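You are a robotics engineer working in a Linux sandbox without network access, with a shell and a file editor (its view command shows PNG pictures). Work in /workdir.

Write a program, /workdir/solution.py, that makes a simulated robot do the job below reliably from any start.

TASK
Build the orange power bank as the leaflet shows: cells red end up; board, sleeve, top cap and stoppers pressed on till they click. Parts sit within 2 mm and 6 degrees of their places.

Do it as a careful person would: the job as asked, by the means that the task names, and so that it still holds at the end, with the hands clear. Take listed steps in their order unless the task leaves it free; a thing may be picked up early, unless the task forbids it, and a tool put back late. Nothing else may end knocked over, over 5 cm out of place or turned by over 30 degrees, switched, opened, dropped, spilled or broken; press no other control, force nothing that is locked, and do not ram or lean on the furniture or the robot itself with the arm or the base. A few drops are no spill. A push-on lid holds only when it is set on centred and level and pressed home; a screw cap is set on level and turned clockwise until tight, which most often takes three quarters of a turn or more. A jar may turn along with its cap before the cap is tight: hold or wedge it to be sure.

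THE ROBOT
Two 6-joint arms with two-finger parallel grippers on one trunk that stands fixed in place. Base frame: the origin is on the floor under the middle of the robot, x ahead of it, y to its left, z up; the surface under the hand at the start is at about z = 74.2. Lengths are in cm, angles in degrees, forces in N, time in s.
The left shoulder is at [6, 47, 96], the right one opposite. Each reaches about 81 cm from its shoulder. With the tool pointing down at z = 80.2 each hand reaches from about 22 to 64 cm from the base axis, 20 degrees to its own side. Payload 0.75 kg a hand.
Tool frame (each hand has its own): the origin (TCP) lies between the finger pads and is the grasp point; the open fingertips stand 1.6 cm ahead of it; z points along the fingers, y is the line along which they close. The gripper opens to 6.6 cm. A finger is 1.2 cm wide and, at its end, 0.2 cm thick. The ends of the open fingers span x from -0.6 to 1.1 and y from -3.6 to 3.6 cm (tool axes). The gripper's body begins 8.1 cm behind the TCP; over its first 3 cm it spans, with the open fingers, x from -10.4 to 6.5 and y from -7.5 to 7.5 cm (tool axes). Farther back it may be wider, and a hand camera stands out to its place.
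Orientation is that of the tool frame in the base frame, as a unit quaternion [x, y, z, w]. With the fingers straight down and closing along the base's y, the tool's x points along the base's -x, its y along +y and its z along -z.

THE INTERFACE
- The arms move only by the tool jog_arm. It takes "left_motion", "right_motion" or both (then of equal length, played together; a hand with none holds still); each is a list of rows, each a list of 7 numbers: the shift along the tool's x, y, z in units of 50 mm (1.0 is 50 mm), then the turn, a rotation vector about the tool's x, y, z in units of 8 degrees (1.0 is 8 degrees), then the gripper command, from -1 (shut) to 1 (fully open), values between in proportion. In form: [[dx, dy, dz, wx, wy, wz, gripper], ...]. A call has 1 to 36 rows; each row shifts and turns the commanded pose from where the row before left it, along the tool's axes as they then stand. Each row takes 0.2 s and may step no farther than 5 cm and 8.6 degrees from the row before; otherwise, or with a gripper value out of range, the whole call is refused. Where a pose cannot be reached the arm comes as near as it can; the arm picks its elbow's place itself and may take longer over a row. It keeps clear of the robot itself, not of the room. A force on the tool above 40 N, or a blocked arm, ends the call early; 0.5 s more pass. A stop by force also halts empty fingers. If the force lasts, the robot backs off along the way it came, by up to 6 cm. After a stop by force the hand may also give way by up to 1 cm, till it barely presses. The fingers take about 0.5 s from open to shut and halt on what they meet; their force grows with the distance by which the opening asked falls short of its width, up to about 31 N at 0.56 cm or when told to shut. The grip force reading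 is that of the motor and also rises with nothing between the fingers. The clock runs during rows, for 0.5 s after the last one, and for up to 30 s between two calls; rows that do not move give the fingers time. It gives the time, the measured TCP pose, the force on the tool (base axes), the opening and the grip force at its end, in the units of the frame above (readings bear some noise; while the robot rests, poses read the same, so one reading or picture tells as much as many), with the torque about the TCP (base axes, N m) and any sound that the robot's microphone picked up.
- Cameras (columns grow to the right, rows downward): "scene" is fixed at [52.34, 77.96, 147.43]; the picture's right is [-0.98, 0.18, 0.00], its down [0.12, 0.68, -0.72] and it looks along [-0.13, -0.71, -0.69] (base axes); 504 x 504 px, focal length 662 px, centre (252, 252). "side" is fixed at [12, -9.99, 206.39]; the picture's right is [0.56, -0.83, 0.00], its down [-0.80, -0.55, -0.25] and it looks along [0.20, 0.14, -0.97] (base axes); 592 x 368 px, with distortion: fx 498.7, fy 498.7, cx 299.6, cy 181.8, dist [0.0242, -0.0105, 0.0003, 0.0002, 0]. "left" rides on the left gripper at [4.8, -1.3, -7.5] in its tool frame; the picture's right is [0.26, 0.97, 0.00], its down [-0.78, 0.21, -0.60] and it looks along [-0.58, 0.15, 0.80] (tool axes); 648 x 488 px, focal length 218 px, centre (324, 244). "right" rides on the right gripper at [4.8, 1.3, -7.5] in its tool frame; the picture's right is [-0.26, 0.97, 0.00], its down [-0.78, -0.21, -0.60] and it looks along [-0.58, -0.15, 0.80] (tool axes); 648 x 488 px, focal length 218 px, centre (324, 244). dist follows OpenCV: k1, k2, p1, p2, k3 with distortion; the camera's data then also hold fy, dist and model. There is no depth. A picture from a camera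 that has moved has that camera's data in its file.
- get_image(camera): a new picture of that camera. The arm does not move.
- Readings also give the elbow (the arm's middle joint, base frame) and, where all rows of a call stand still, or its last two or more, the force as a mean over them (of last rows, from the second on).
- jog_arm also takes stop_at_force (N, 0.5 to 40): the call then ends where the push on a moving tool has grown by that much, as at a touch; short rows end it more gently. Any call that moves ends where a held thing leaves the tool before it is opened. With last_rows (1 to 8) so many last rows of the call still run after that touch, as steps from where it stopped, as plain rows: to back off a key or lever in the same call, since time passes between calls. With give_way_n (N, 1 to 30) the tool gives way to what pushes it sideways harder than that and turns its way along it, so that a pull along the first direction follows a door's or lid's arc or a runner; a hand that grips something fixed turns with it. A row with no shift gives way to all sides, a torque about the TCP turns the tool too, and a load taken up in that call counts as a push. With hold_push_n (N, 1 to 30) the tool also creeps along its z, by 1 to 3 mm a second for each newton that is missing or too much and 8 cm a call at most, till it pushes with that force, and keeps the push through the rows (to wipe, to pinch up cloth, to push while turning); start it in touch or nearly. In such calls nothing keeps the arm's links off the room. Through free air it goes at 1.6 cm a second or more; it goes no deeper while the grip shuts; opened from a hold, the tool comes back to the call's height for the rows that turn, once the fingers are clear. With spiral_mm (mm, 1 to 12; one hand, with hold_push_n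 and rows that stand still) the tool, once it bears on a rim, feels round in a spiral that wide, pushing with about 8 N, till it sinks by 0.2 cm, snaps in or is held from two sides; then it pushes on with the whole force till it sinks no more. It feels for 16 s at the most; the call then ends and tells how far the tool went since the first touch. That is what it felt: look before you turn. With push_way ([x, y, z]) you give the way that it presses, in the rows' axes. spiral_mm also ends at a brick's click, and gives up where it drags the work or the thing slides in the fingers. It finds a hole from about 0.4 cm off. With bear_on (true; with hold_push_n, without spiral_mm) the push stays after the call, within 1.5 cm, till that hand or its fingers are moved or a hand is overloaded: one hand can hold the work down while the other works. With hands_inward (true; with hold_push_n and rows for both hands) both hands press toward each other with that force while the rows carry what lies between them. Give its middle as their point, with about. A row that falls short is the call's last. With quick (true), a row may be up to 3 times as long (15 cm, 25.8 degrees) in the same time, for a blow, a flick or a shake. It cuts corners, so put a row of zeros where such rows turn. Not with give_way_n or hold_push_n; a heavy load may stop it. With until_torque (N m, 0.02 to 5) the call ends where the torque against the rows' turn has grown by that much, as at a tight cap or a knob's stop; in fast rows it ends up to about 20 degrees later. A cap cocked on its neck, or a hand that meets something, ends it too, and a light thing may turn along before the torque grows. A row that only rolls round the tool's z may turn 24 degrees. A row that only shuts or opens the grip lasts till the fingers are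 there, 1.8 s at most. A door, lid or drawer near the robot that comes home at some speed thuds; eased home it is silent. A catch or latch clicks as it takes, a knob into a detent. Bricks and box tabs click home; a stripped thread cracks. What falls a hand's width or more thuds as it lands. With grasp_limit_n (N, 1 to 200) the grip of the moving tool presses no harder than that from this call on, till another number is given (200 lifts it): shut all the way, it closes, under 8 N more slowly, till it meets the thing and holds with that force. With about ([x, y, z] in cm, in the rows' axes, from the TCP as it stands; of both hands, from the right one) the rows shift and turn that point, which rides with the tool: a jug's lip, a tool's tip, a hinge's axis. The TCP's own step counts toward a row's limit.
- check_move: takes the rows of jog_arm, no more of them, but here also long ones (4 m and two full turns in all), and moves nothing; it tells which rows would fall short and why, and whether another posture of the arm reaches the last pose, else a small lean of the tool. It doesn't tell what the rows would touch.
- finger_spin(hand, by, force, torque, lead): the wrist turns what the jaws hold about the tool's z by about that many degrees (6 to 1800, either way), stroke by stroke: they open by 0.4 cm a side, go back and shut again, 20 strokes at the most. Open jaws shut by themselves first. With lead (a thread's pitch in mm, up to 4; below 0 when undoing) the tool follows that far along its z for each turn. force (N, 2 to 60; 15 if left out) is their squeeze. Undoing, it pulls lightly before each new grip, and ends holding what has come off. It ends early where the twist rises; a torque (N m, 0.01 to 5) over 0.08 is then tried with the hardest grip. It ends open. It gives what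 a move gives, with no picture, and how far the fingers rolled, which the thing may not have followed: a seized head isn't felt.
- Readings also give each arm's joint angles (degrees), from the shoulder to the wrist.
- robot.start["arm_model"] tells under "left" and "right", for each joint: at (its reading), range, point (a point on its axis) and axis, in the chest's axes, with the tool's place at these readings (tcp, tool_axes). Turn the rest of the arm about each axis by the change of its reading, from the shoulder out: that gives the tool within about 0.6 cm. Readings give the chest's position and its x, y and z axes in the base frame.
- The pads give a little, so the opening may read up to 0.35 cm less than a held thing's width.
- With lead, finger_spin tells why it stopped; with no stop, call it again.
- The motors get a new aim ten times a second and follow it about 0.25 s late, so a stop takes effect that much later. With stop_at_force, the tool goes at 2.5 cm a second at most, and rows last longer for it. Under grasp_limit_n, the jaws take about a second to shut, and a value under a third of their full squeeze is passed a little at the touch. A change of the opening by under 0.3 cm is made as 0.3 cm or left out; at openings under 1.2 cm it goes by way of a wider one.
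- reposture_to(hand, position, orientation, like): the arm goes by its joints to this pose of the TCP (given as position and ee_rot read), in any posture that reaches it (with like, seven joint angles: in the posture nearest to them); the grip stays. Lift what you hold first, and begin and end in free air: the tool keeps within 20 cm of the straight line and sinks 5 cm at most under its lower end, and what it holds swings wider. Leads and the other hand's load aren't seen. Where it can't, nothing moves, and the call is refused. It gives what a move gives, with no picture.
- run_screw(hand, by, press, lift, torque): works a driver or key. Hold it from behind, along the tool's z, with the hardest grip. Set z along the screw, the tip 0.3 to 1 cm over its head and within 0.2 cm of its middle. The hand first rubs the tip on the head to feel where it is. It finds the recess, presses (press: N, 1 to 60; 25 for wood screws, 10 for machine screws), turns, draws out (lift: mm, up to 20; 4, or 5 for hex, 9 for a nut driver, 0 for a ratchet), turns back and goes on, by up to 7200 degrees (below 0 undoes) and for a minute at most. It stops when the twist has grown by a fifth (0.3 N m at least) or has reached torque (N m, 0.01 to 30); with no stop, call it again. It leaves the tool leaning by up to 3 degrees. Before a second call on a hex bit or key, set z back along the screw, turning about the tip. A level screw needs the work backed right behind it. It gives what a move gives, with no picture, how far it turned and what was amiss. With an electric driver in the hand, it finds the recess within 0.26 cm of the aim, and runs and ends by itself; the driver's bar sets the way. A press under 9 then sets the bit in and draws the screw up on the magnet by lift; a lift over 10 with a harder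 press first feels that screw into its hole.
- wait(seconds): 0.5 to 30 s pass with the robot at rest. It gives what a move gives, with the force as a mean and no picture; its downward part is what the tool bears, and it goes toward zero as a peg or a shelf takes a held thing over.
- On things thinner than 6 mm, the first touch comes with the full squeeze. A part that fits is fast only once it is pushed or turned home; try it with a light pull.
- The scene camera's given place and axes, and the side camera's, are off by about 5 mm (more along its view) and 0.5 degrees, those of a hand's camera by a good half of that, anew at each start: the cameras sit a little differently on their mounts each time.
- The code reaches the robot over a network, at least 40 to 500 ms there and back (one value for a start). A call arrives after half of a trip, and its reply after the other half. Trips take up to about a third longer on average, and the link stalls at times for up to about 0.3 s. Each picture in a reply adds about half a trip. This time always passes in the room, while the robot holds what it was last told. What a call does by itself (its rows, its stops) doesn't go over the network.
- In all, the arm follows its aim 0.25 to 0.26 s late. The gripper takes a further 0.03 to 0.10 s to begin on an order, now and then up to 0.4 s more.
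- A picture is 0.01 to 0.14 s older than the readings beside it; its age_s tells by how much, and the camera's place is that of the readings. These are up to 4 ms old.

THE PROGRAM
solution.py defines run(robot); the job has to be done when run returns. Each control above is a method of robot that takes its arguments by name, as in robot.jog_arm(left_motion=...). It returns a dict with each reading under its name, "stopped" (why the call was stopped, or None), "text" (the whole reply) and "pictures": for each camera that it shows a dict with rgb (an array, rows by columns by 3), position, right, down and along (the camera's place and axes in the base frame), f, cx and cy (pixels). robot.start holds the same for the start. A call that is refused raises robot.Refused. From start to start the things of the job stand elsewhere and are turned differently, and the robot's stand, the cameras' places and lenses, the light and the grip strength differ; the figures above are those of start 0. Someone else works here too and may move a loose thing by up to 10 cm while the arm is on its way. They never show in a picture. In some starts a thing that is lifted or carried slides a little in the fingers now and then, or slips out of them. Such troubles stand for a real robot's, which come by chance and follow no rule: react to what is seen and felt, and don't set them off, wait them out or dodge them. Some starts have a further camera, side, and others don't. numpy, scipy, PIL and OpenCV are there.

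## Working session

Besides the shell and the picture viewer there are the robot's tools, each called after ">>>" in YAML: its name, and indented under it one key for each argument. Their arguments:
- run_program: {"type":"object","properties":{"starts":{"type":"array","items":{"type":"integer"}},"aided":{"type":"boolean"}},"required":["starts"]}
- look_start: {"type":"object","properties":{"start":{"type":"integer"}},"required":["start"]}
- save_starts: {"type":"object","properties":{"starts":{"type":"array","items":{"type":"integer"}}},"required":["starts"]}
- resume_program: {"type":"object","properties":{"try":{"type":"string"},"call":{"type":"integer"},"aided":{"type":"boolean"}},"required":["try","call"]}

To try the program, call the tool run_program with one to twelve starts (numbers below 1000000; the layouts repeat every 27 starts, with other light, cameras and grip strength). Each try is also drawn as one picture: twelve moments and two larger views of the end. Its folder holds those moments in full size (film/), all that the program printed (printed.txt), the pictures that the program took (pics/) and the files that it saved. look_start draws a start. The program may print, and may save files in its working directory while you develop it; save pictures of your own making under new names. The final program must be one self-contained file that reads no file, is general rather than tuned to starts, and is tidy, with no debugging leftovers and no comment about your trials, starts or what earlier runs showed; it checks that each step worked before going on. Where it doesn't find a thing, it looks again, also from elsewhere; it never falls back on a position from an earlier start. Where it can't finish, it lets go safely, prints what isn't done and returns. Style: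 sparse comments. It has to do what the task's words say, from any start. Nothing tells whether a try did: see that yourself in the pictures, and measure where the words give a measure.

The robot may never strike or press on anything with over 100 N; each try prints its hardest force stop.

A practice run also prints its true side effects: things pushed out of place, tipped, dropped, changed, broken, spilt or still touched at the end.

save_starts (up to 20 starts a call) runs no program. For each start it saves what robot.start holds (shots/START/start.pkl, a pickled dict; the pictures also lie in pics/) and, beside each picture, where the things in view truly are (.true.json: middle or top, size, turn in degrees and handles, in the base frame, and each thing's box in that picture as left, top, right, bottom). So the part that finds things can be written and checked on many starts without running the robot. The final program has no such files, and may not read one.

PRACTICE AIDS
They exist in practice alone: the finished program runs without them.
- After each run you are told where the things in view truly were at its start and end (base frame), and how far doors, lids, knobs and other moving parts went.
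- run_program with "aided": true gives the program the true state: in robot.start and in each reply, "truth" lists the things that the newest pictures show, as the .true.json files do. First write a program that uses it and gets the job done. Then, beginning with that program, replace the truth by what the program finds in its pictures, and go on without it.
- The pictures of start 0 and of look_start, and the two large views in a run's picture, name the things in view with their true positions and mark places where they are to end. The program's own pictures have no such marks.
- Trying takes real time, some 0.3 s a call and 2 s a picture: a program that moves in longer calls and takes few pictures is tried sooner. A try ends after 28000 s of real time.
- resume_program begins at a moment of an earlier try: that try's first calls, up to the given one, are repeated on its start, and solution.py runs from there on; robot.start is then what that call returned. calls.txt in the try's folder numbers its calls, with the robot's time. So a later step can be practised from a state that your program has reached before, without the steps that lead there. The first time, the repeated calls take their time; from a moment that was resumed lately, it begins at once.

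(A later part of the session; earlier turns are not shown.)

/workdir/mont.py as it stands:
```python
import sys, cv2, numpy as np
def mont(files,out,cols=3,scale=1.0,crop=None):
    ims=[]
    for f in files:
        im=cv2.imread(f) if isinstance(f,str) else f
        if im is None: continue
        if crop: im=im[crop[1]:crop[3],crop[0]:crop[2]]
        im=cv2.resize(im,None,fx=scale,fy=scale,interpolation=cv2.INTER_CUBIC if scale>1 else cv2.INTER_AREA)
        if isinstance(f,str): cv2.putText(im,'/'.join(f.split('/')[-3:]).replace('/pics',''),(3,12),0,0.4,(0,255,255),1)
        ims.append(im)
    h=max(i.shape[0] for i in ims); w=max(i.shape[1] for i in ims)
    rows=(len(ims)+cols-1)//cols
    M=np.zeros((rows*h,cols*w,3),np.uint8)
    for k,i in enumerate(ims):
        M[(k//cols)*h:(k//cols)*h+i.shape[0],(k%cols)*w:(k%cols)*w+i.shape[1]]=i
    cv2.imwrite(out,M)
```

View /workdir/runs/004_start0/film.png

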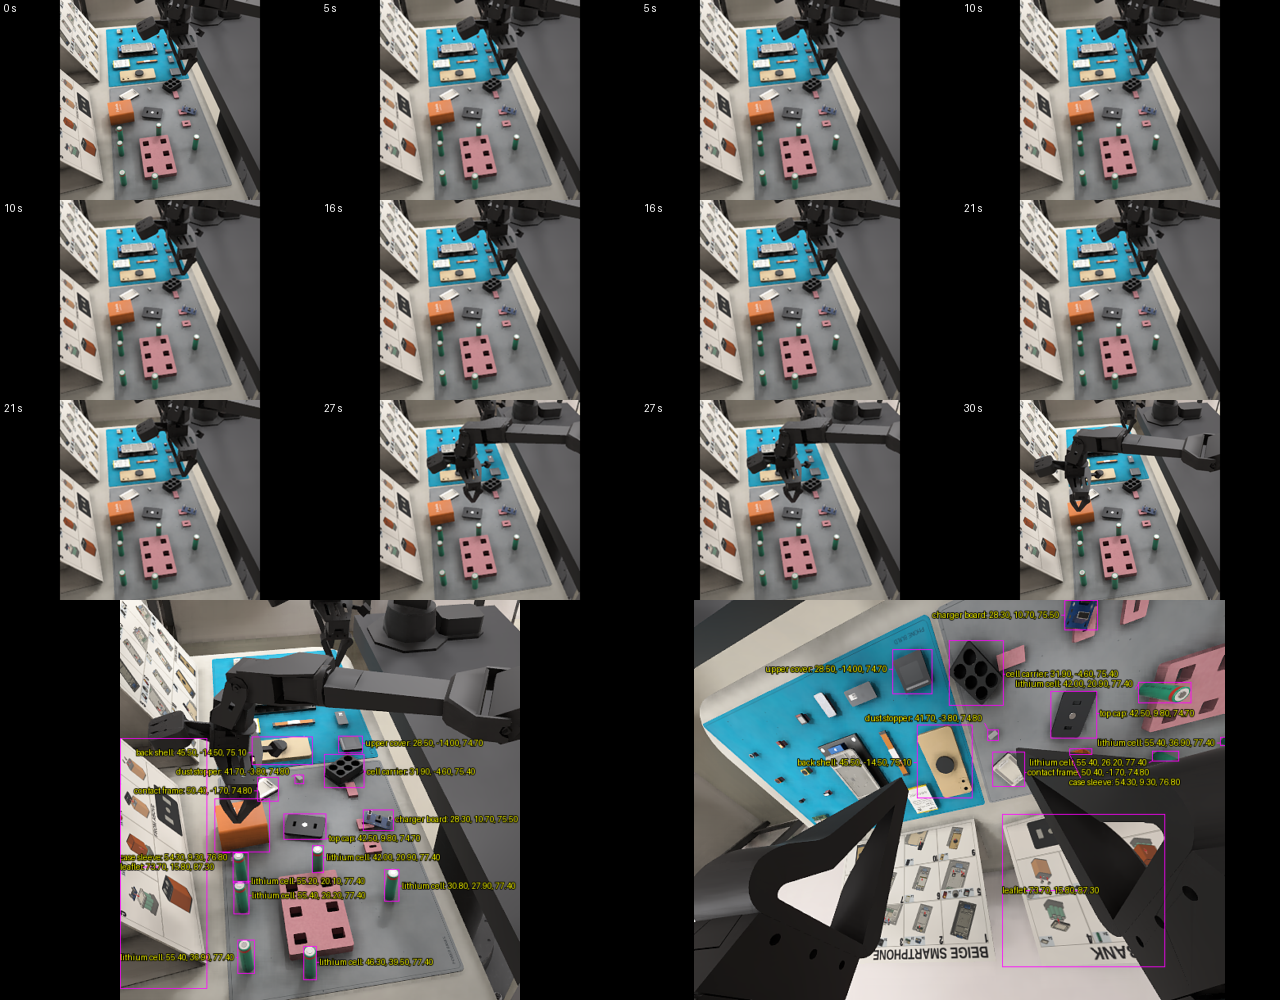

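```bash
mkdir -p /workdir/dev; cd /workdir; cat > dev/kin0.py <<'E'
import numpy as np, pickle, time
from scipy.spatial.transform import Rotation as Rot
def rv2R(v): return Rot.from_rotvec(v).as_matrix()
def R2rv(R): return Rot.from_matrix(R).as_rotvec()
def Rz(d): return rv2R([0,0,np.radians(d)])
def Ry(d): return rv2R([0,np.radians(d),0])
def Rx(d): return rv2R([np.radians(d),0,0])
D=np.diag([-1.,1,-1])
def pose(r,h): return np.array(r[h+'_position']),Rot.from_quat(r[h+'_ee_rot']).as_matrix()
def rows_to(p0,R0,p1,R1,g,step=3.0,ang=7.0):
    rv=R2rv(R0.T@R1)
    n=int(max(1,np.ceil(np.linalg.norm(p1-p0)/step),np.ceil(np.degrees(np.linalg.norm(rv))/ang)))
    rows=[];R=R0
    for i in range(n):
        rows.append([*(R.T@(p1-p0)/n/5),*(np.degrees(rv)/n/8),g])
        R=R@rv2R(rv/n)
    return [[float(x) for x in r] for r in rows]
class H:
    def __init__(s,robot,h):
        s.robot=robot;s.h=h;s.p,s.R=pose(robot.start,h);s.g=1.0;s.log=[];s.r=robot.start
    def go(s,p,R=None,g=None,step=3.0,hold=0,**kw):
        p=np.array(p,float);R=s.R if R is None else R
        if g is not None:s.g=g
        rows=rows_to(s.p,s.R,p,R,s.g,step)+[[0,0,0,0,0,0,s.g]]*hold
        for i in range(0,len(rows),36):
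            s.r=s.robot.jog_arm(**{s.h+'_motion':rows[i:i+36]},**kw)
        s.p,s.R=p,R
        q,Q=pose(s.r,s.h)
        print(s.h,'cmd',np.round(p,2),'err',np.round(q-p,2),np.round(np.degrees(R2rv(Q@R.T)),2),s.r[s.h+'_force'],s.r[s.h+'_joint angles'],s.r[s.h+'_opening'],s.r['stopped'],flush=True)
        return s.r
    def snap(s,cam=None,tag=''):
        r=s.robot.get_image(camera=cam or s.h)
        s.log.append(dict(tag=tag,cam=cam or s.h,pic=r['pictures'][cam or s.h],truth=r.get('truth'),read={k:v for k,v in s.r.items() if k not in('pictures','truth','text')},cmd=(s.p,s.R)))
        return r
    def save(s,name='log.pkl'): pickle.dump(s.log,open(name,'wb'))
E
cat > solution.py <<'E'
import sys; sys.path.insert(0,'/workdir/dev')
from kin0 import *
def run(robot):
    L=H(robot,'left');Rr=H(robot,'right')
    Rr.go([25,-25,105],D)
    L.snap('scene');L.snap('side')
    # close-ups: (x,y,z)
    for tag,p,yaw in [('cap',[43,9.8,80],0),('cap',[43,9.8,78],-18),('board',[29,10.7,80],-25),('board',[28.3,10.7,79],-115),('carrier',[32,-4,81],-57),('carrier',[32,-4,80],33)]:
        R=Rz(yaw)@D
        L.go([*L.p[:2],90]);L.go([*p[:2],90],R);L.go(p,R);L.snap(tag=tag)
    L.go([*L.p[:2],92])
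    R=Rz(-50)@Ry(-25)@D
    for tag,p in [('stopper',[41.7,-3.8,79]),('frame',[50.4,-1.7,80]),('sleeve',[50,10,84])]:
        L.go([*L.p[:2],88]);L.go([*p[:2],88],R);L.go(p,R);L.snap(tag=tag)
    L.go([*L.p[:2],92])
    L.go([42,22,86],D);L.snap(tag='cell')
    L.go([42,22,86],D,g=0,hold=4);L.snap(tag='cell')
    L.go([42,22,86],D,g=-1,hold=4);L.snap(tag='cell')
    L.snap('scene')
    L.go([58,20,92],Rz(5)@Ry(-35)@D,g=1);L.snap(tag='leaflet')
    L.go([60,14,92],Rz(5)@Ry(-55)@D,g=1);L.snap(tag='leaflet')
    L.go([62,22,92],Rz(5)@Ry(-65)@D,g=1);L.snap(tag='leaflet')
    L.snap('scene')
    L.save()
E
```

```text
(no output)
```

>>> run_program:
  starts: [0]
  aided: true

```text
start 0: the program ran to its end; ended at 77 s after 55 calls; force stops 0; side effects: none; picture: runs/005_start0/film.png
truly, at the start (base frame, cm): cell carrier middle [31.9, -4.6, 75.4], turned 33.0 degrees; lithium cell middle [55.4, 36.9, 77.4], turned 174.0 degrees; lithium cell middle [55.4, 26.2, 77.4], turned 161.0 degrees; lithium cell middle [55.2, 20.1, 77.4], turned 93.0 degrees; lithium cell middle [46.3, 39.5, 77.4], turned 140.0 degrees; lithium cell middle [30.8, 27.9, 77.4], turned 52.0 degrees; lithium cell middle [42.0, 20.9, 77.4], turned -39.0 degrees; contact frame middle [50.4, -1.7, 74.8], turned -148.0 degrees; charger board middle [28.3, 10.7, 75.5], turned -25.0 degrees; case sleeve middle [54.3, 9.3, 76.8], turned 95.0 degrees; top cap middle [42.5, 9.8, 74.7], turned 162.0 degrees; dust stopper middle [41.7, -3.8, 74.8], turned 25.0 degrees; dust stopper middle [56.0, 16.1, 74.8], turned -92.0 degrees; upper cover middle [28.5, -14.0, 74.7], turned -90.0 degrees; back shell middle [45.5, -14.5, 75.1], turned -90.0 degrees; flex cable middle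 [40.0, -24.0, 74.8], turned -90.0 degrees
truly, at the end (base frame, cm): cell carrier middle [31.9, -4.6, 75.4], turned 33.0 degrees; lithium cell middle [55.4, 36.9, 77.4], turned 174.0 degrees; lithium cell middle [55.4, 26.2, 77.4], turned 161.0 degrees; lithium cell middle [55.2, 20.1, 77.4], turned 93.0 degrees; lithium cell middle [46.3, 39.5, 77.4], turned 140.0 degrees; lithium cell middle [30.8, 27.9, 77.4], turned 52.0 degrees; lithium cell middle [42.0, 20.9, 77.4], turned -39.0 degrees; contact frame middle [50.4, -1.7, 74.8], turned -148.0 degrees; charger board middle [28.3, 10.7, 75.5], turned -25.0 degrees; case sleeve middle [54.3, 9.3, 76.8], turned 95.0 degrees; top cap middle [42.5, 9.8, 74.7], turned 162.0 degrees; dust stopper middle [41.7, -3.8, 74.8], turned 25.0 degrees; dust stopper middle [56.0, 16.1, 74.8], turned -92.0 degrees; leaflet middle [73.7, 15.8, 87.3], turned -83.0 degrees; lower cover middle [28.5, -24.0, 74.7], turned -90.0 degrees; camera window middle [28.0, -31.0, 75.1], turned -90.0 degrees
3.7, 0.0, 37.3, -0.4, 90.4, 95.5] 6.59 None
left cmd [32. -4. 80.] err [ 0.38 -0.23  0.54] [-0.28 -0.68 -0.23] [1.5, -2.2, 2.8] [62.9, 56.5, 0.0, 47.2, -0.4, 75.8, 95.7] 6.59 None
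left cmd [32. -4. 92.] err [ 0.13  0.13 -1.6 ] [ 1.68  0.38 -0.23] [-1.0, 0.4, -4.7] [63.0, 54.1, 0.0, 32.8, -0.4, 94.8, 95.6] 6.59 None
left cmd [32. -4. 88.] err [ 0.16  0.1  -1.05] [ 1.31  0.03 -0.23] [9.0, -16.0, 0.2] [62.9, 53.7, 0.0, 40.1, -0.4, 87.3, 95.7] 6.59 None
left cmd [41.7 -3.8 88. ] err [ 0.06  0.09 -1.42] [1.55 0.74 0.1 ] [7.5, -10.3, -1.9] [55.7, 44.7, 0.0, 61.1, -3.5, 51.1, 7.3] 6.59 None
left cmd [41.7 -3.8 79. ] err [ 0.21 -0.18  0.56] [-0.14 -0.18 -0.07] [2.0, -1.5, 2.0] [55.6, 50.2, 0.0, 65.5, -3.9, 39.4, 8.0] 6.59 None
left cmd [41.7 -3.8 88. ] err [-0.08  0.29 -1.93] [1.89 0.98 0.27] [-0.1, 0.9, -4.9] [55.7, 44.8, 0.0, 62.0, -3.5, 50.6, 7.6] 6.59 None
left cmd [50.4 -1.7 88. ] err [-0.04  0.25 -0.05] [0.55 0.04 0.19] [-10.3, 11.1, -1.7] [47.3, 53.2, 0.0, 42.7, 0.9, 59.6, -2.9] 6.59 None
left cmd [50.4 -1.7 80. ] err [ 0.23 -0.12  0.59] [ 0.02 -0.38 -0.02] [1.4, -1.9, 3.1] [47.3, 58.6, 0.0, 46.5, 1.2, 49.8, -3.5] 6.59 None
left cmd [50.4 -1.7 88. ] err [-0.28  0.3  -2.45] [ 1.84  1.44 -0.34] [1.0, -0.5, -4.0] [47.3, 55.5, 0.0, 42.3, 1.3, 59.6, -3.5] 6.59 None
left cmd [50. 10. 88.] err [ 0.15 -0.02 -1.14] [ 1.04  0.95 -0.06] [9.3, -7.8, -1.9] [38.3, 35.3, 0.0, 78.0, 6.9, 43.8, -15.8] 6.59 None
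left cmd [50. 10. 84.] err [ 0.36 -0.24  0.61] [-0.19 -0.29 -0.06] [1.8, -1.6, 2.7] [38.3, 37.1, 0.0, 80.0, 7.9, 38.4, -16.9] 6.59 None
left cmd [50. 10. 92.] err [-0.09  0.01 -1.79] [ 1.19  1.5  -0.23] [0.6, -0.6, -5.0] [38.4, 32.8, 0.0, 75.4, 6.6, 49.4, -15.2] 6.59 None
left cmd [42. 22. 86.] err [ 0.19 -0.26 -0.6 ] [ 0.11  0.46 -0.46] [7.2, -5.2, -3.3] [34.8, 25.6, 0.0, 94.5, 0.2, 60.3, 34.2] 6.59 None
left cmd [42. 22. 86.] err [ 0.07 -0.18 -0.52] [0.23 0.46 0.  ] [7.2, -4.5, -2.9] [34.8, 25.4, 0.0, 94.8, 0.2, 60.4, 34.7] 3.3 None
left cmd [42. 22. 86.] err [ 0.05 -0.14 -0.5 ] [0.23 0.46 0.11] [5.0, -2.9, -2.1] [34.8, 25.4, 0.0, 94.8, 0.1, 60.5, 34.8] 0.0 None
left cmd [58. 20. 92.] err [-0.3   0.12 -0.18] [-0.09  0.77  0.15] [-8.1, 5.5, 0.6] [34.5, 31.9, 0.0, 77.6, -29.2, 46.9, 55.4] 6.57 None
left cmd [60. 14. 92.] err [-0.24  0.18 -0.22] [-0.31  0.52  0.28] [-7.5, 6.7, 0.8] [42.3, 38.8, 0.0, 75.3, -62.7, 42.1, 87.7] 6.57 None
left cmd [62. 22. 92.] err [ 0.08 -0.01 -1.23] [0.11 1.35 0.27] [8.4, -6.9, -4.0] [34.9, 35.3, 0.0, 90.1, -93.4, 35.5, 114.4] 6.57 None
```

```bash
cd /workdir; cat runs/005_start0/printed.txt | cut -c1-200 | head -20; python3 - <<'E'
import pickle,cv2,numpy as np
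from mont import *
L=pickle.load(open('runs/005_start0/log.pkl','rb'))
ims=[]
for i,l in enumerate(L):
    print(i,l['tag'],l['cam'])
    cv2.imwrite(f'v/p{i}.png',l['pic']['rgb'][:,:,::-1])
mont([f'v/p{i}.png' for i in range(2,11)],'v/a.png',3,1)
mont([f'v/p{i}.png' for i in range(11,19)],'v/b.png',3,1)
E
```

```text
right cmd [ 25. -25. 105.] err [ 0.11  0.07 -0.27] [ 0.11 -0.23 -0.11] [3.6, 3.9, 2.2] [49.1, -12.8, 0.0, 106.4, 0.0, 86.2, 49.2] 6.59 None
left cmd [36.18 20.93 90.  ] err [ 0.28 -0.22  0.78] [-0.46 -0.57  0.11] [1.2, -1.4, 3.7] [40.8, 14.4, 0.0, 101.0, -0.1, 64.9, 40.8] 6.59 None
left cmd [43.   9.8 90. ] err [0.13 0.03 0.16] [ 0.23  0.11 -0.11] [-9.3, 8.3, -1.7] [45.0, 38.1, 0.0, 63.1, 0.0, 79.1, 44.9] 6.59 None
left cmd [43.   9.8 80. ] err [ 0.36 -0.18  0.68] [-0.23 -0.34  0.  ] [2.4, -0.1, 3.0] [45.0, 44.9, 0.0, 69.4, 0.0, 65.2, 45.0] 6.59 None
left cmd [43.   9.8 90. ] err [-0.17  0.28 -1.36] [1.37 1.26 0.  ] [0.4, 0.8, -4.5] [45.1, 39.3, 0.0, 63.9, 0.0, 78.7, 45.0] 6.59 None
left cmd [43.   9.8 90. ] err [-0.07  0.21 -1.13] [1.31 0.95 0.39] [2.2, -2.8, -2.9] [45.1, 39.2, 0.0, 63.6, -0.1, 78.8, 27.5] 6.59 None
left cmd [43.   9.8 78. ] err [ 0.3  -0.19  0.57] [-0.3  -0.42  0.28] [2.1, -1.6, 2.0] [45.1, 46.8, 0.0, 70.3, -0.2, 62.4, 27.4] 6.59 None
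left cmd [43.   9.8 90. ] err [-0.17  0.12 -1.55] [1.35 1.18 0.17] [0.1, -0.6, -4.9] [45.2, 39.5, 0.0, 63.9, -0.1, 78.4, 27.4] 6.59 None
left cmd [29.  10.7 90. ] err [ 0.27  0.11 -0.57] [0.72 0.07 0.04] [5.9, -8.5, -1.2] [57.4, 20.4, 0.0, 94.5, -0.2, 65.8, 32.4] 6.59 None
left cmd [29.  10.7 80. ] err [ 0.4  -0.14  0.79] [-0.51 -0.71  0.18] [1.7, -0.9, 3.0] [57.4, 28.6, 0.0, 100.0, -0.3, 50.6, 32.7] 6.59 None
left cmd [29.  10.7 90. ] err [-0.01  0.41 -1.11] [1.16 0.45 0.18] [1.1, 0.3, -4.4] [57.5, 20.5, 0.0, 95.5, -0.2, 65.3, 32.7] 6.59 None
left cmd [28.3 10.7 90. ] err [ 0.23  0.02 -0.58] [0.86 0.14 0.41] [5.1, -9.0, -1.1] [58.3, 20.0, 0.0, 95.3, -0.4, 65.6, -56.1] 6.59 None
left cmd [28.3 10.7 79. ] err [ 0.41 -0.19  0.39] [-0.36 -0.5   0.35] [0.9, -2.4, 2.4] [58.3, 29.9, 0.0, 101.0, -0.4, 48.5, -56.2] 6.59 None
left cmd [28.3 10.7 90. ] err [-0.07  0.34 -1.1 ] [1.34 0.45 0.25] [-0.4, -0.4, -3.9] [58.4, 20.0, 0.0, 96.2, -0.3, 65.2, -56.3] 6.59 None
left cmd [32. -4. 90.] err [0.23 0.22 0.01] [ 0.5  -0.27  0.13] [-6.7, 15.1, -2.3] [62.8, 52.0, 0.0, 37.7, -0.4, 90.8, 5.8] 6.59 None
left cmd [32. -4. 81.] err [ 0.42 -0.15  0.6 ] [-0.02 -0.51  0.13] [2.5, -2.9, 2.4] [62.8, 55.9, 0.0, 46.3, -0.4, 77.6, 6.0] 6.59 None
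left cmd [32. -4. 90.] err [ 0.12  0.3  -1.94] [2.12 0.54 0.13] [0.1, -0.6, -4.0] [62.9, 54.2, 0.0, 37.1, -0.4, 90.9, 6.0] 6.59 None
left cmd [32. -4. 90.] err [ 0.13  0.12 -1.53] [ 1.49  0.2  -0.37] [0.7, -0.9, -3.1] [62.9, 53.7, 0.0, 37.3, -0.4, 90.4, 95.5] 6.59 None
left cmd [32. -4. 80.] err [ 0.38 -0.23  0.54] [-0.28 -0.68 -0.23] [1.5, -2.2, 2.8] [62.9, 56.5, 0.0, 47.2, -0.4, 75.8, 95.7] 6.59 None
left cmd [32. -4. 92.] err [ 0.13  0.13 -1.6 ] [ 1.68  0.38 -0.23] [-1.0, 0.4, -4.7] [63.0, 54.1, 0.0, 32.8, -0.4, 94.8, 95.6] 6.59 None
0  scene
1  side
2 cap left
3 cap left
4 board left
5 board left
6 carrier left
7 carrier left
8 stopper left
9 frame left
10 sleeve left
11 cell left
12 cell left
13 cell left
14  scene
15 leaflet left
16 leaflet left
17 leaflet left
18  scene
```

View /workdir/v/a.png

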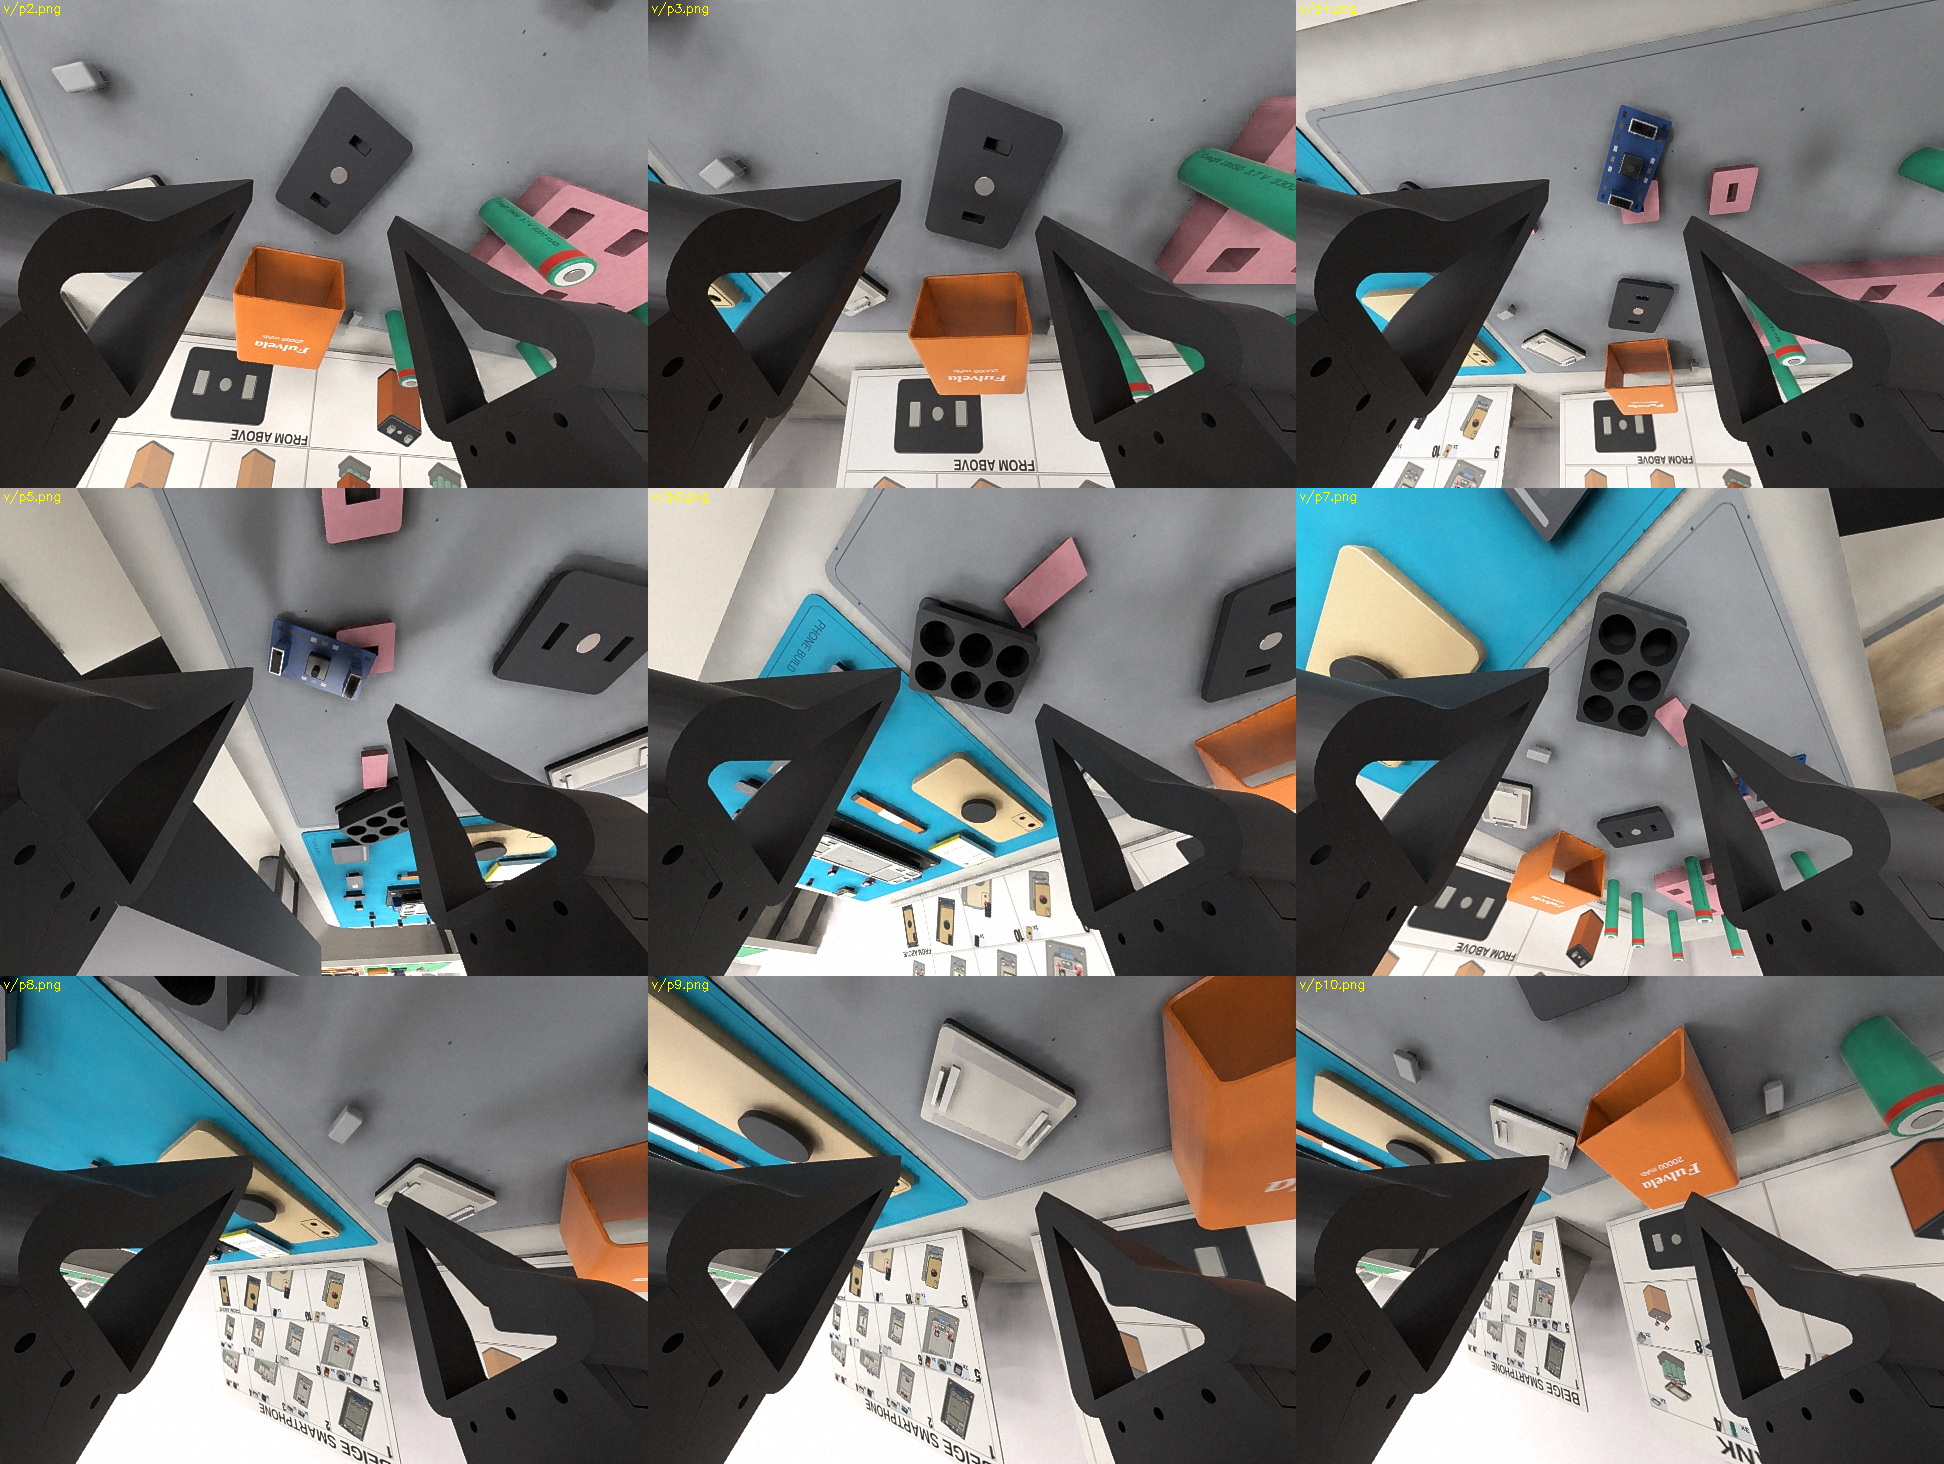

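View /workdir/v/b.png

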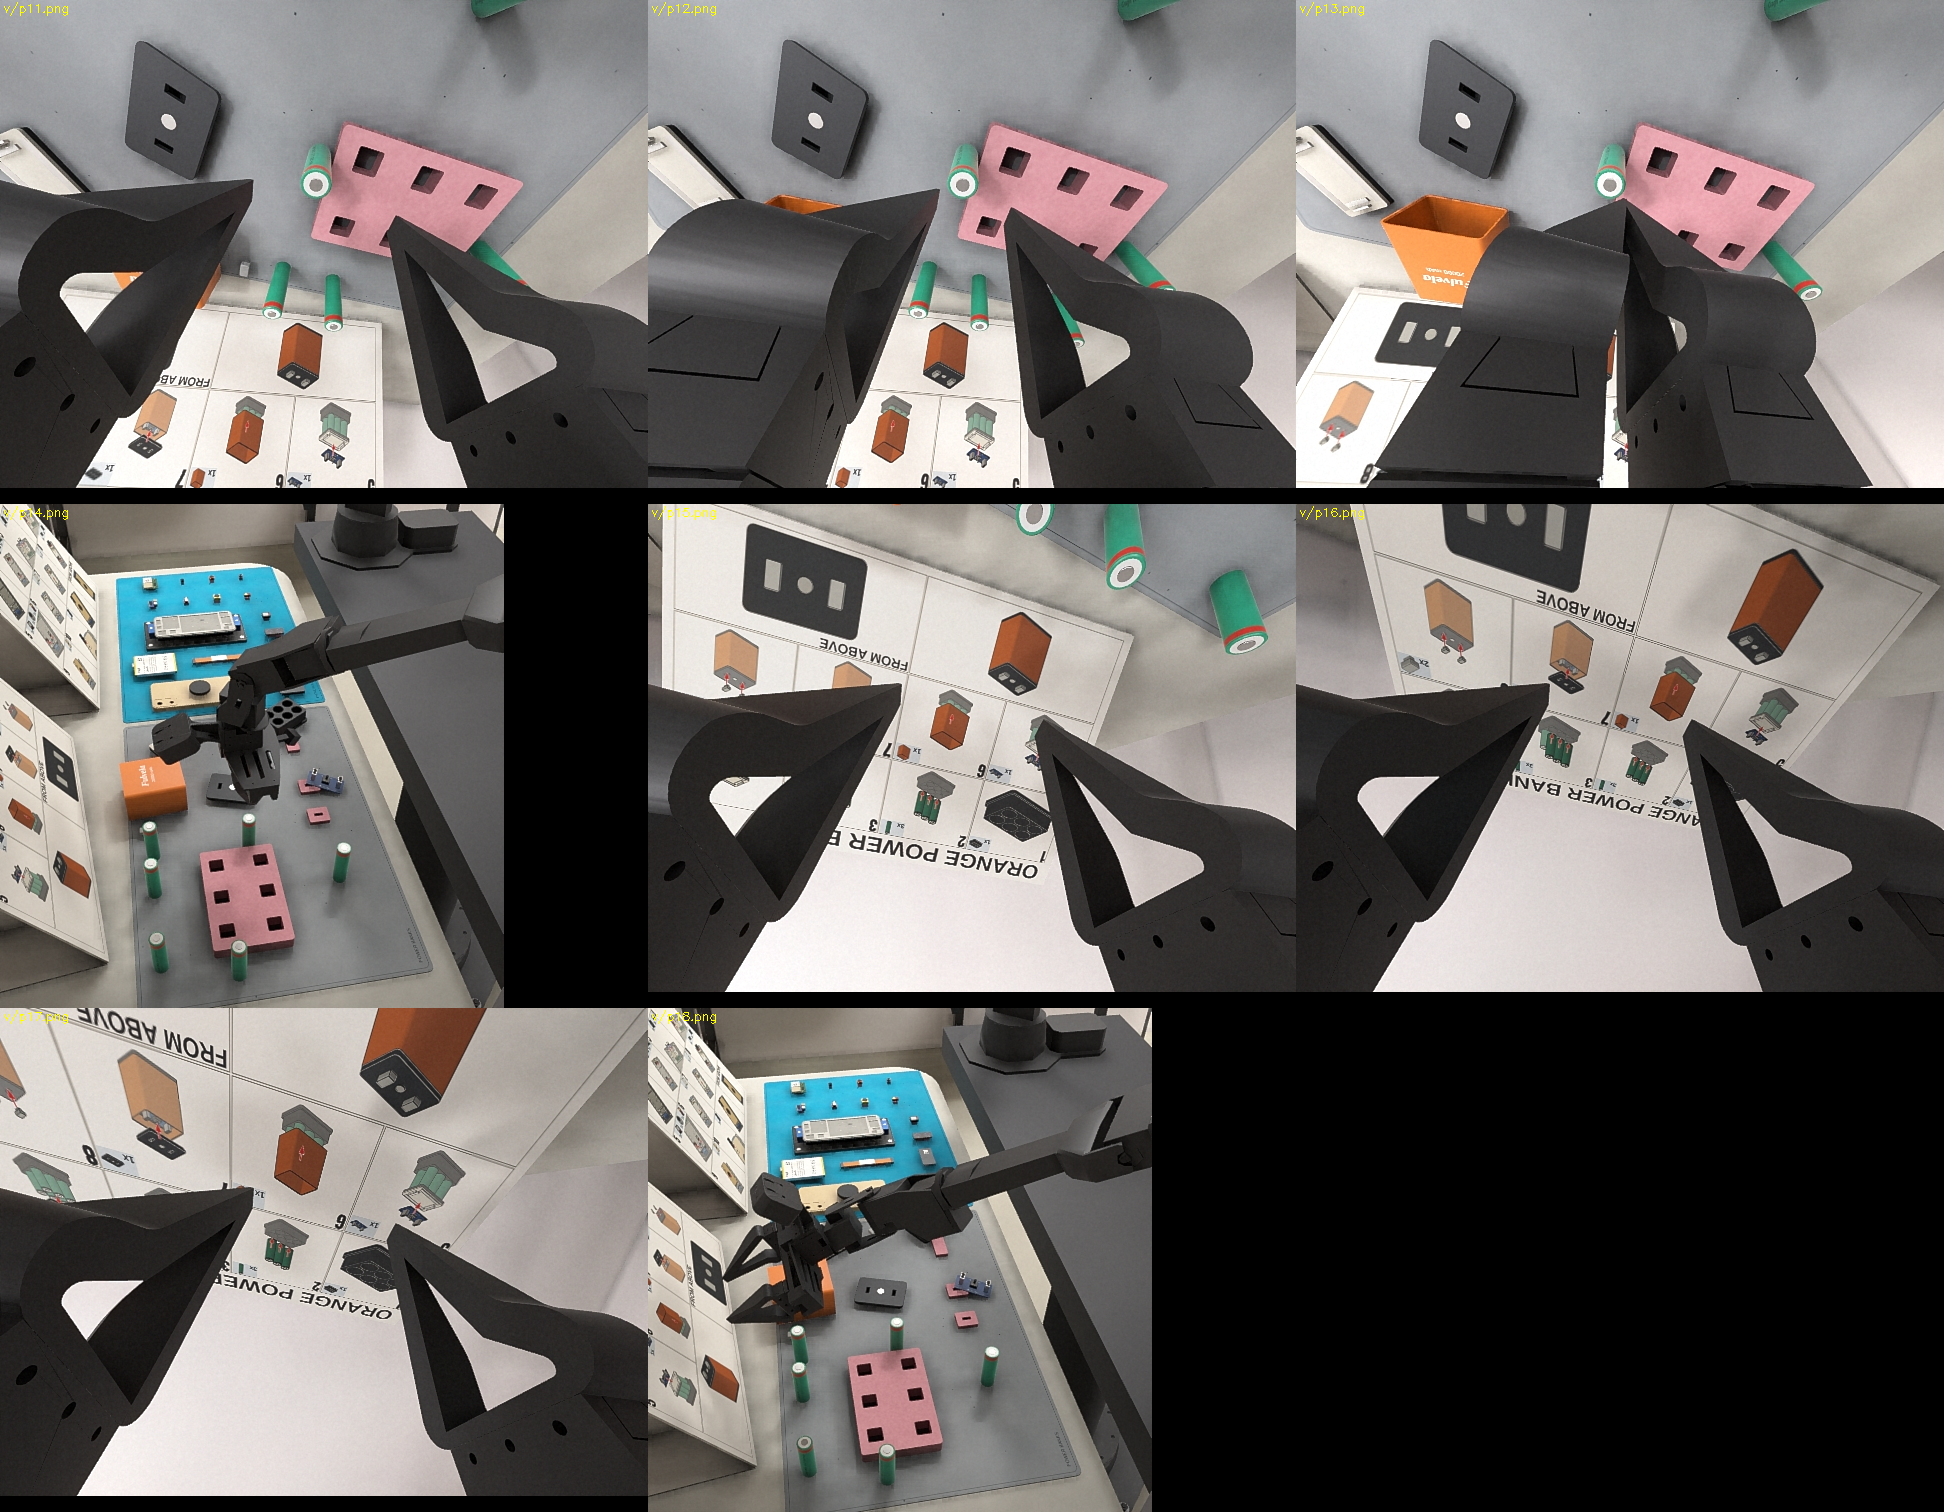

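```bash
cd /workdir; cat >> mont.py <<'E'
def crops(items,out,cols=3,size=600):
    ims=[]
    for f,cx,cy,r in items:
        im=cv2.imread(f) if isinstance(f,str) else f
        M=np.array([[size/(2*r),0,size/2-(cx)*size/(2*r)],[0,size/(2*r),size/2-(cy)*size/(2*r)]])
        ims.append(cv2.warpAffine(im,M,(size,size),flags=cv2.INTER_CUBIC))
    mont(ims,out,cols)
E
python3 - <<'E'
from mont import *
g=lambda f,gam:(255*(cv2.imread(f)/255.)**gam).astype(np.uint8)
crops([('v/p9.png',350,113,90),('v/p4.png',342,158,65),('v/p5.png',322,170,65),(g('v/p6.png',.5),325,168,75),('v/p3.png',75,172,35),(g('v/p3.png',.6),345,168,90),],'v/a.png',3,560)
r=lambda f:cv2.rotate(cv2.imread(f),cv2.ROTATE_180)
crops([(r('v/p17.png'),648-400,488-70,70),(r('v/p17.png'),648-150,488-100,70),(r('v/p17.png'),648-428,488-180,50),(r('v/p15.png'),648-155,488-78,75),(r('v/p16.png'),648-150,488-120,50),('v/p10.png',110,88,30)],'v/b.png',3,560)
E
```

```text
(no output)
```

View /workdir/v/a.png

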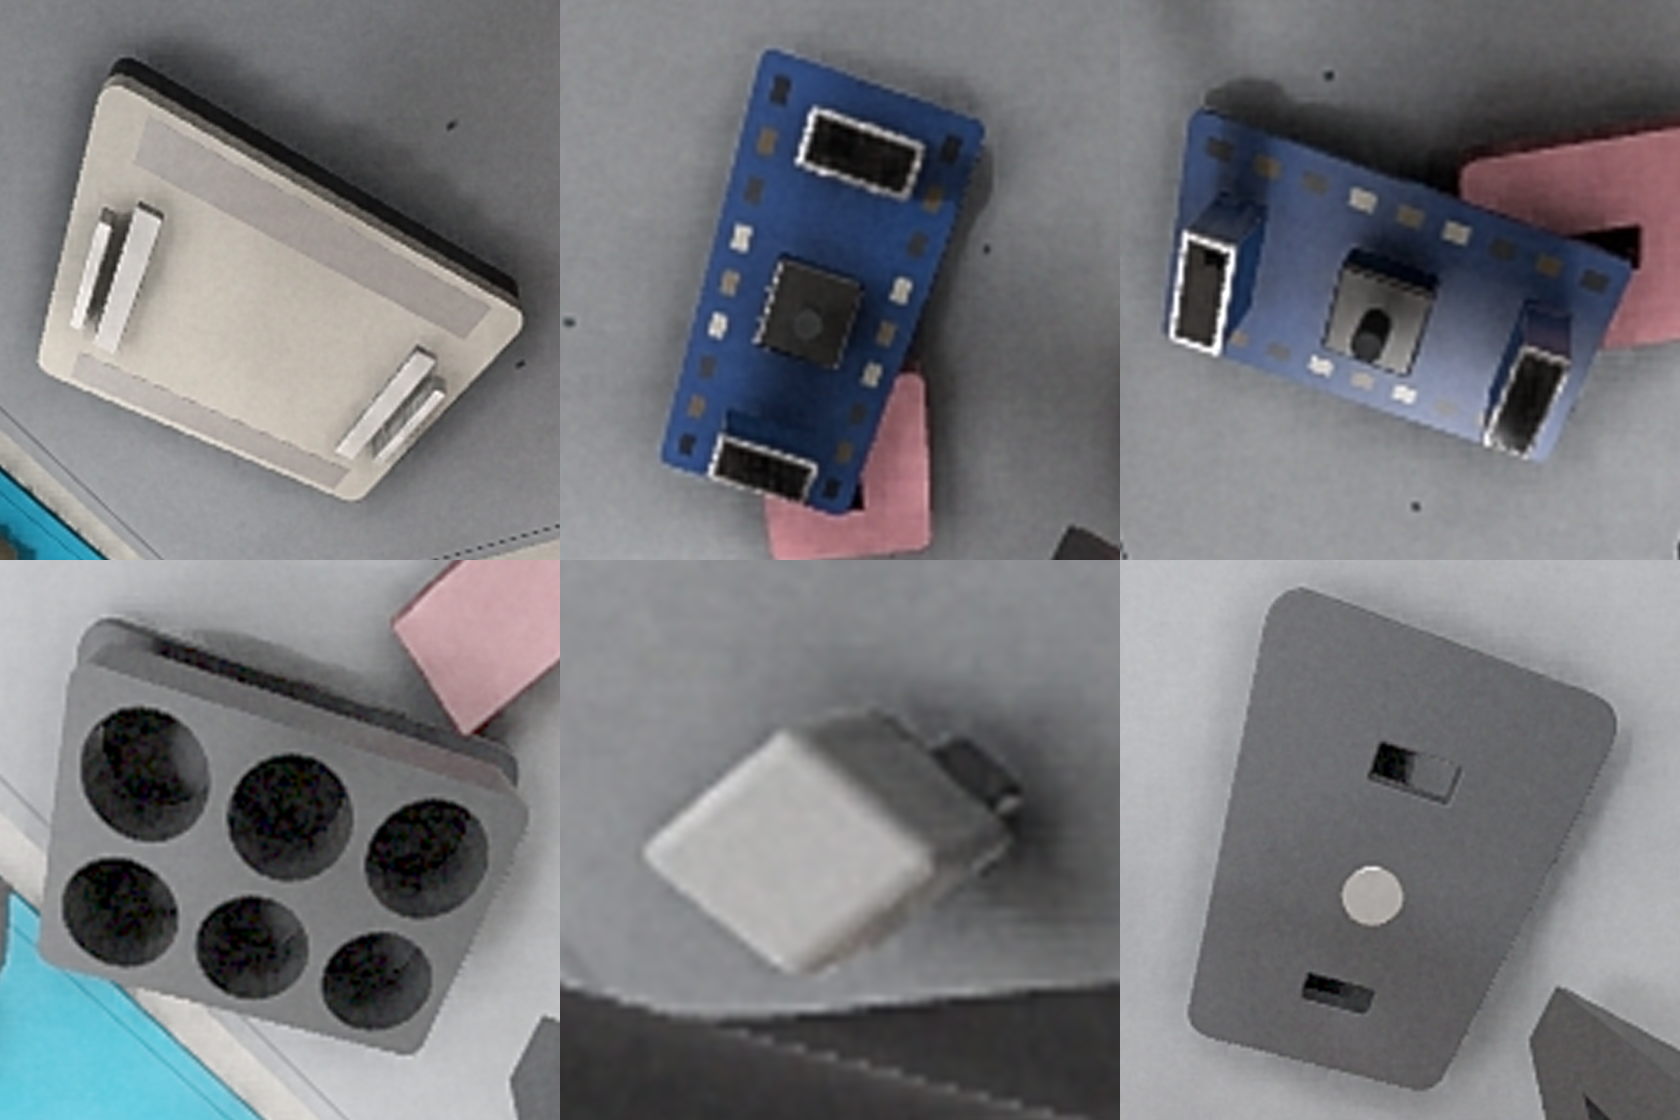

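View /workdir/v/b.png

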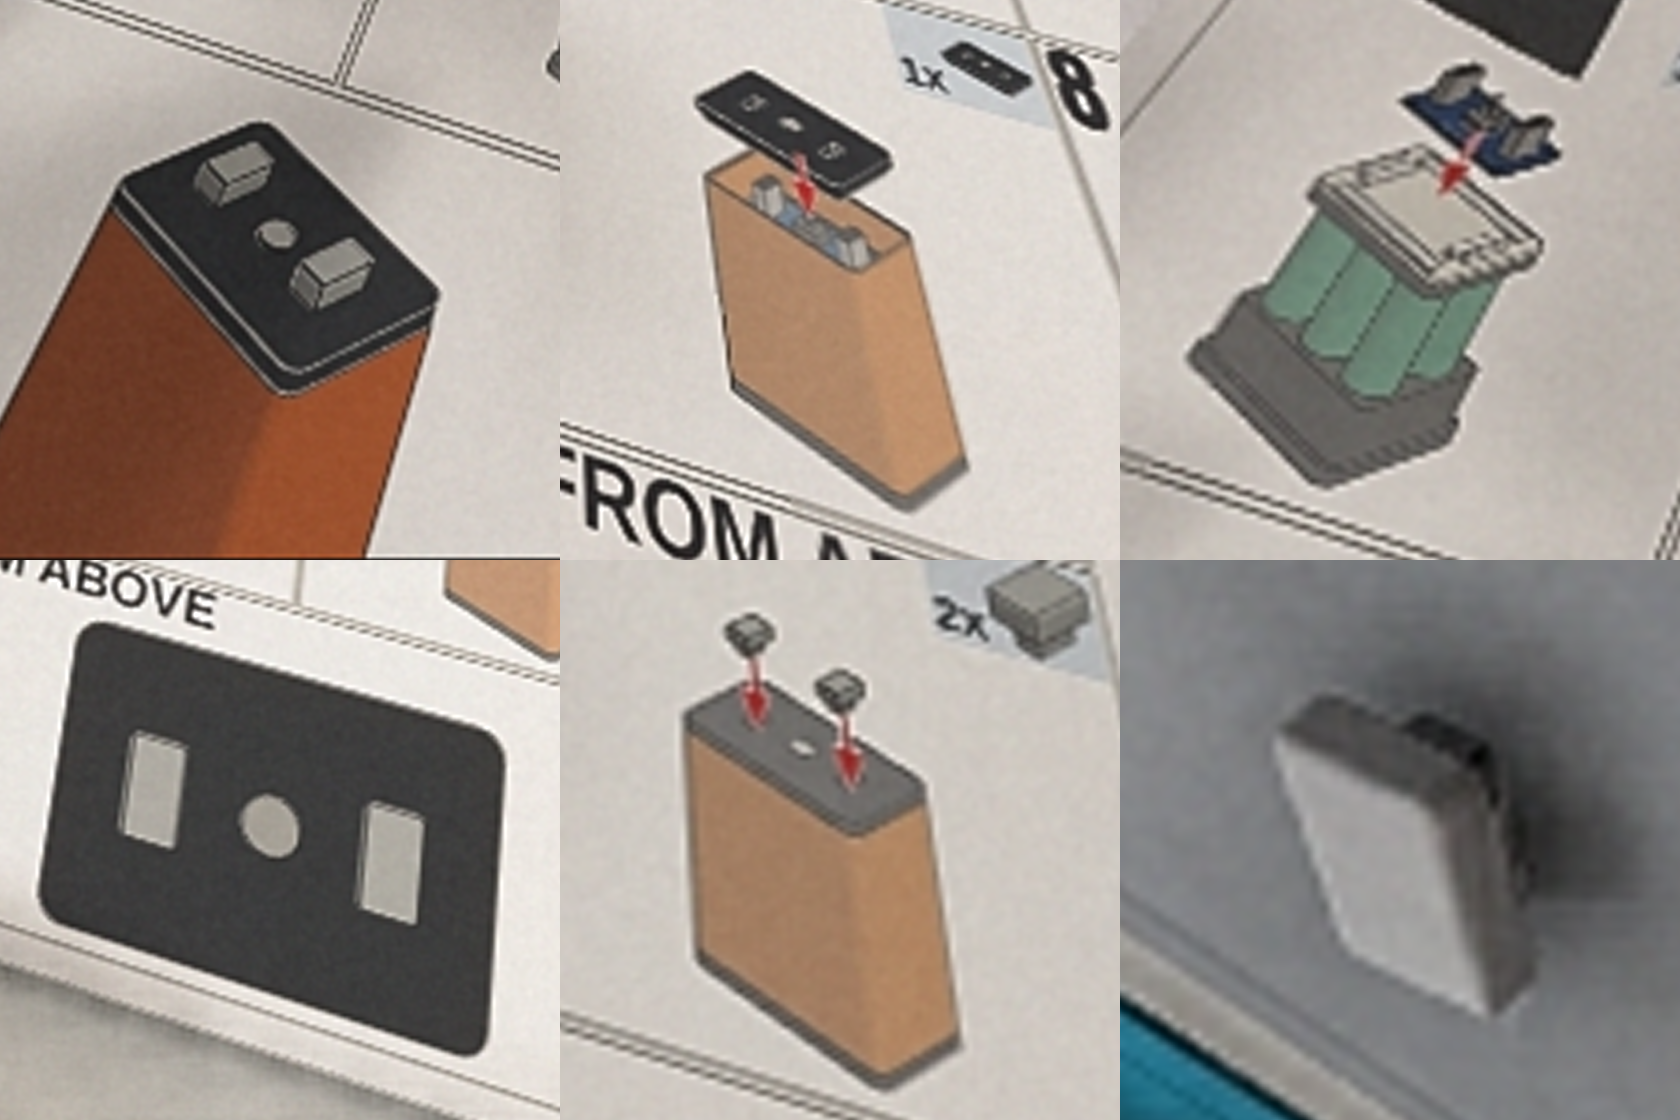

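```bash
cd /workdir; cat >> dev/kin0.py <<'E'
class Arm:
    def __init__(s,start,h):
        m=start['arm_model'][h]
        idx=[0,1,3,4,5,6]
        s.at=np.radians(np.array(m['at'])[idx]);s.lim=np.radians(np.array(m['range'])[idx])
        c=np.array(start['chest position']);
        s.pt=np.array(m['point'])[idx]+c;s.ax=np.array(m['axis'])[idx];s.ax/=np.linalg.norm(s.ax,axis=1)[:,None]
        s.p0=np.array(m['tcp'])+c
        U,_,V=np.linalg.svd(np.array(m['tool_axes']).T);s.R0=U@V
    def fk(s,q,jac=False):
        R=np.eye(3);t=np.zeros(3);A=[];P=[]
        for i in range(6):
            A.append(R@s.ax[i]);P.append(R@s.pt[i]+t)
            Ri=rv2R(s.ax[i]*(q[i]-s.at[i]))
            t=t+R@(s.pt[i]-Ri@s.pt[i]);R=R@Ri
        p=R@s.p0+t;R=R@s.R0
        if jac:
            A=np.array(A);P=np.array(P)
            return p,R,np.vstack([np.cross(A,p-P).T,A.T]),A,P
        return p,R
    def ik(s,p,R,q0,it=30):
        q=np.array(q0,float)
        W=np.array([1,1,1,20,20,20.])
        for _ in range(it):
            a,B,J,_,_=s.fk(q,True)
            e=np.r_[p-a,R2rv(R@B.T)]*W
            if np.linalg.norm(e)<1e-4:break
            J=J*W[:,None]
            d=np.linalg.solve(J.T@J+0.05*np.eye(6),J.T@e)
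            q+=d*min(1,0.4/np.abs(d).max())
        return q,np.linalg.norm(e)
def jq(r,h): return np.radians(np.array(r[h+'_joint angles'])[[0,1,3,4,5,6]])
E
cat > solution.py <<'E'
import sys; sys.path.insert(0,'/workdir/dev')
from kin0 import *
def run(robot):
    L=H(robot,'left');Rr=H(robot,'right')
    A=Arm(robot.start,'left')
    Rr.go([20,-25,108],D)
    L.snap('scene');L.snap('side')
    rng=np.random.default_rng(1)
    q=jq(robot.start,'left');n=0
    while n<70:
        p=np.array([rng.uniform(26,52),rng.uniform(0,42),rng.uniform(86,98)])
        yaw=rng.uniform(-150,90)
        R=Ry(rng.uniform(-25,10))@Rx(rng.uniform(-20,12))@Rz(yaw)@D
        if np.linalg.norm(p-L.p)>20 and n or np.linalg.norm(R2rv(R@L.R.T))>1.6: continue
        qq=q;ok=True
        for t in np.linspace(0,1,8):
            qq,e=A.ik(L.p+(p-L.p)*t,rv2R(R2rv(R@L.R.T)*t)@L.R,qq)
            if e>0.01 or (qq<A.lim[:,0]+.1).any() or (qq>A.lim[:,1]-.1).any() or qq[2]<0.4 or abs(qq[4])<0.4: ok=False;break
        if not ok: continue
        q=qq;n+=1
        L.go(p,R,hold=1);L.snap(tag='r')
        if n%7==0:
            for d in ([1,0,0],[-2,0,0],[1,1,0],[0,-2,0]):
                L.go(L.p+d,R,hold=1);L.snap(tag='s')
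    L.save();pickle.dump(robot.start,open('start.pkl','wb'))
E
```

```text
(no output)
```

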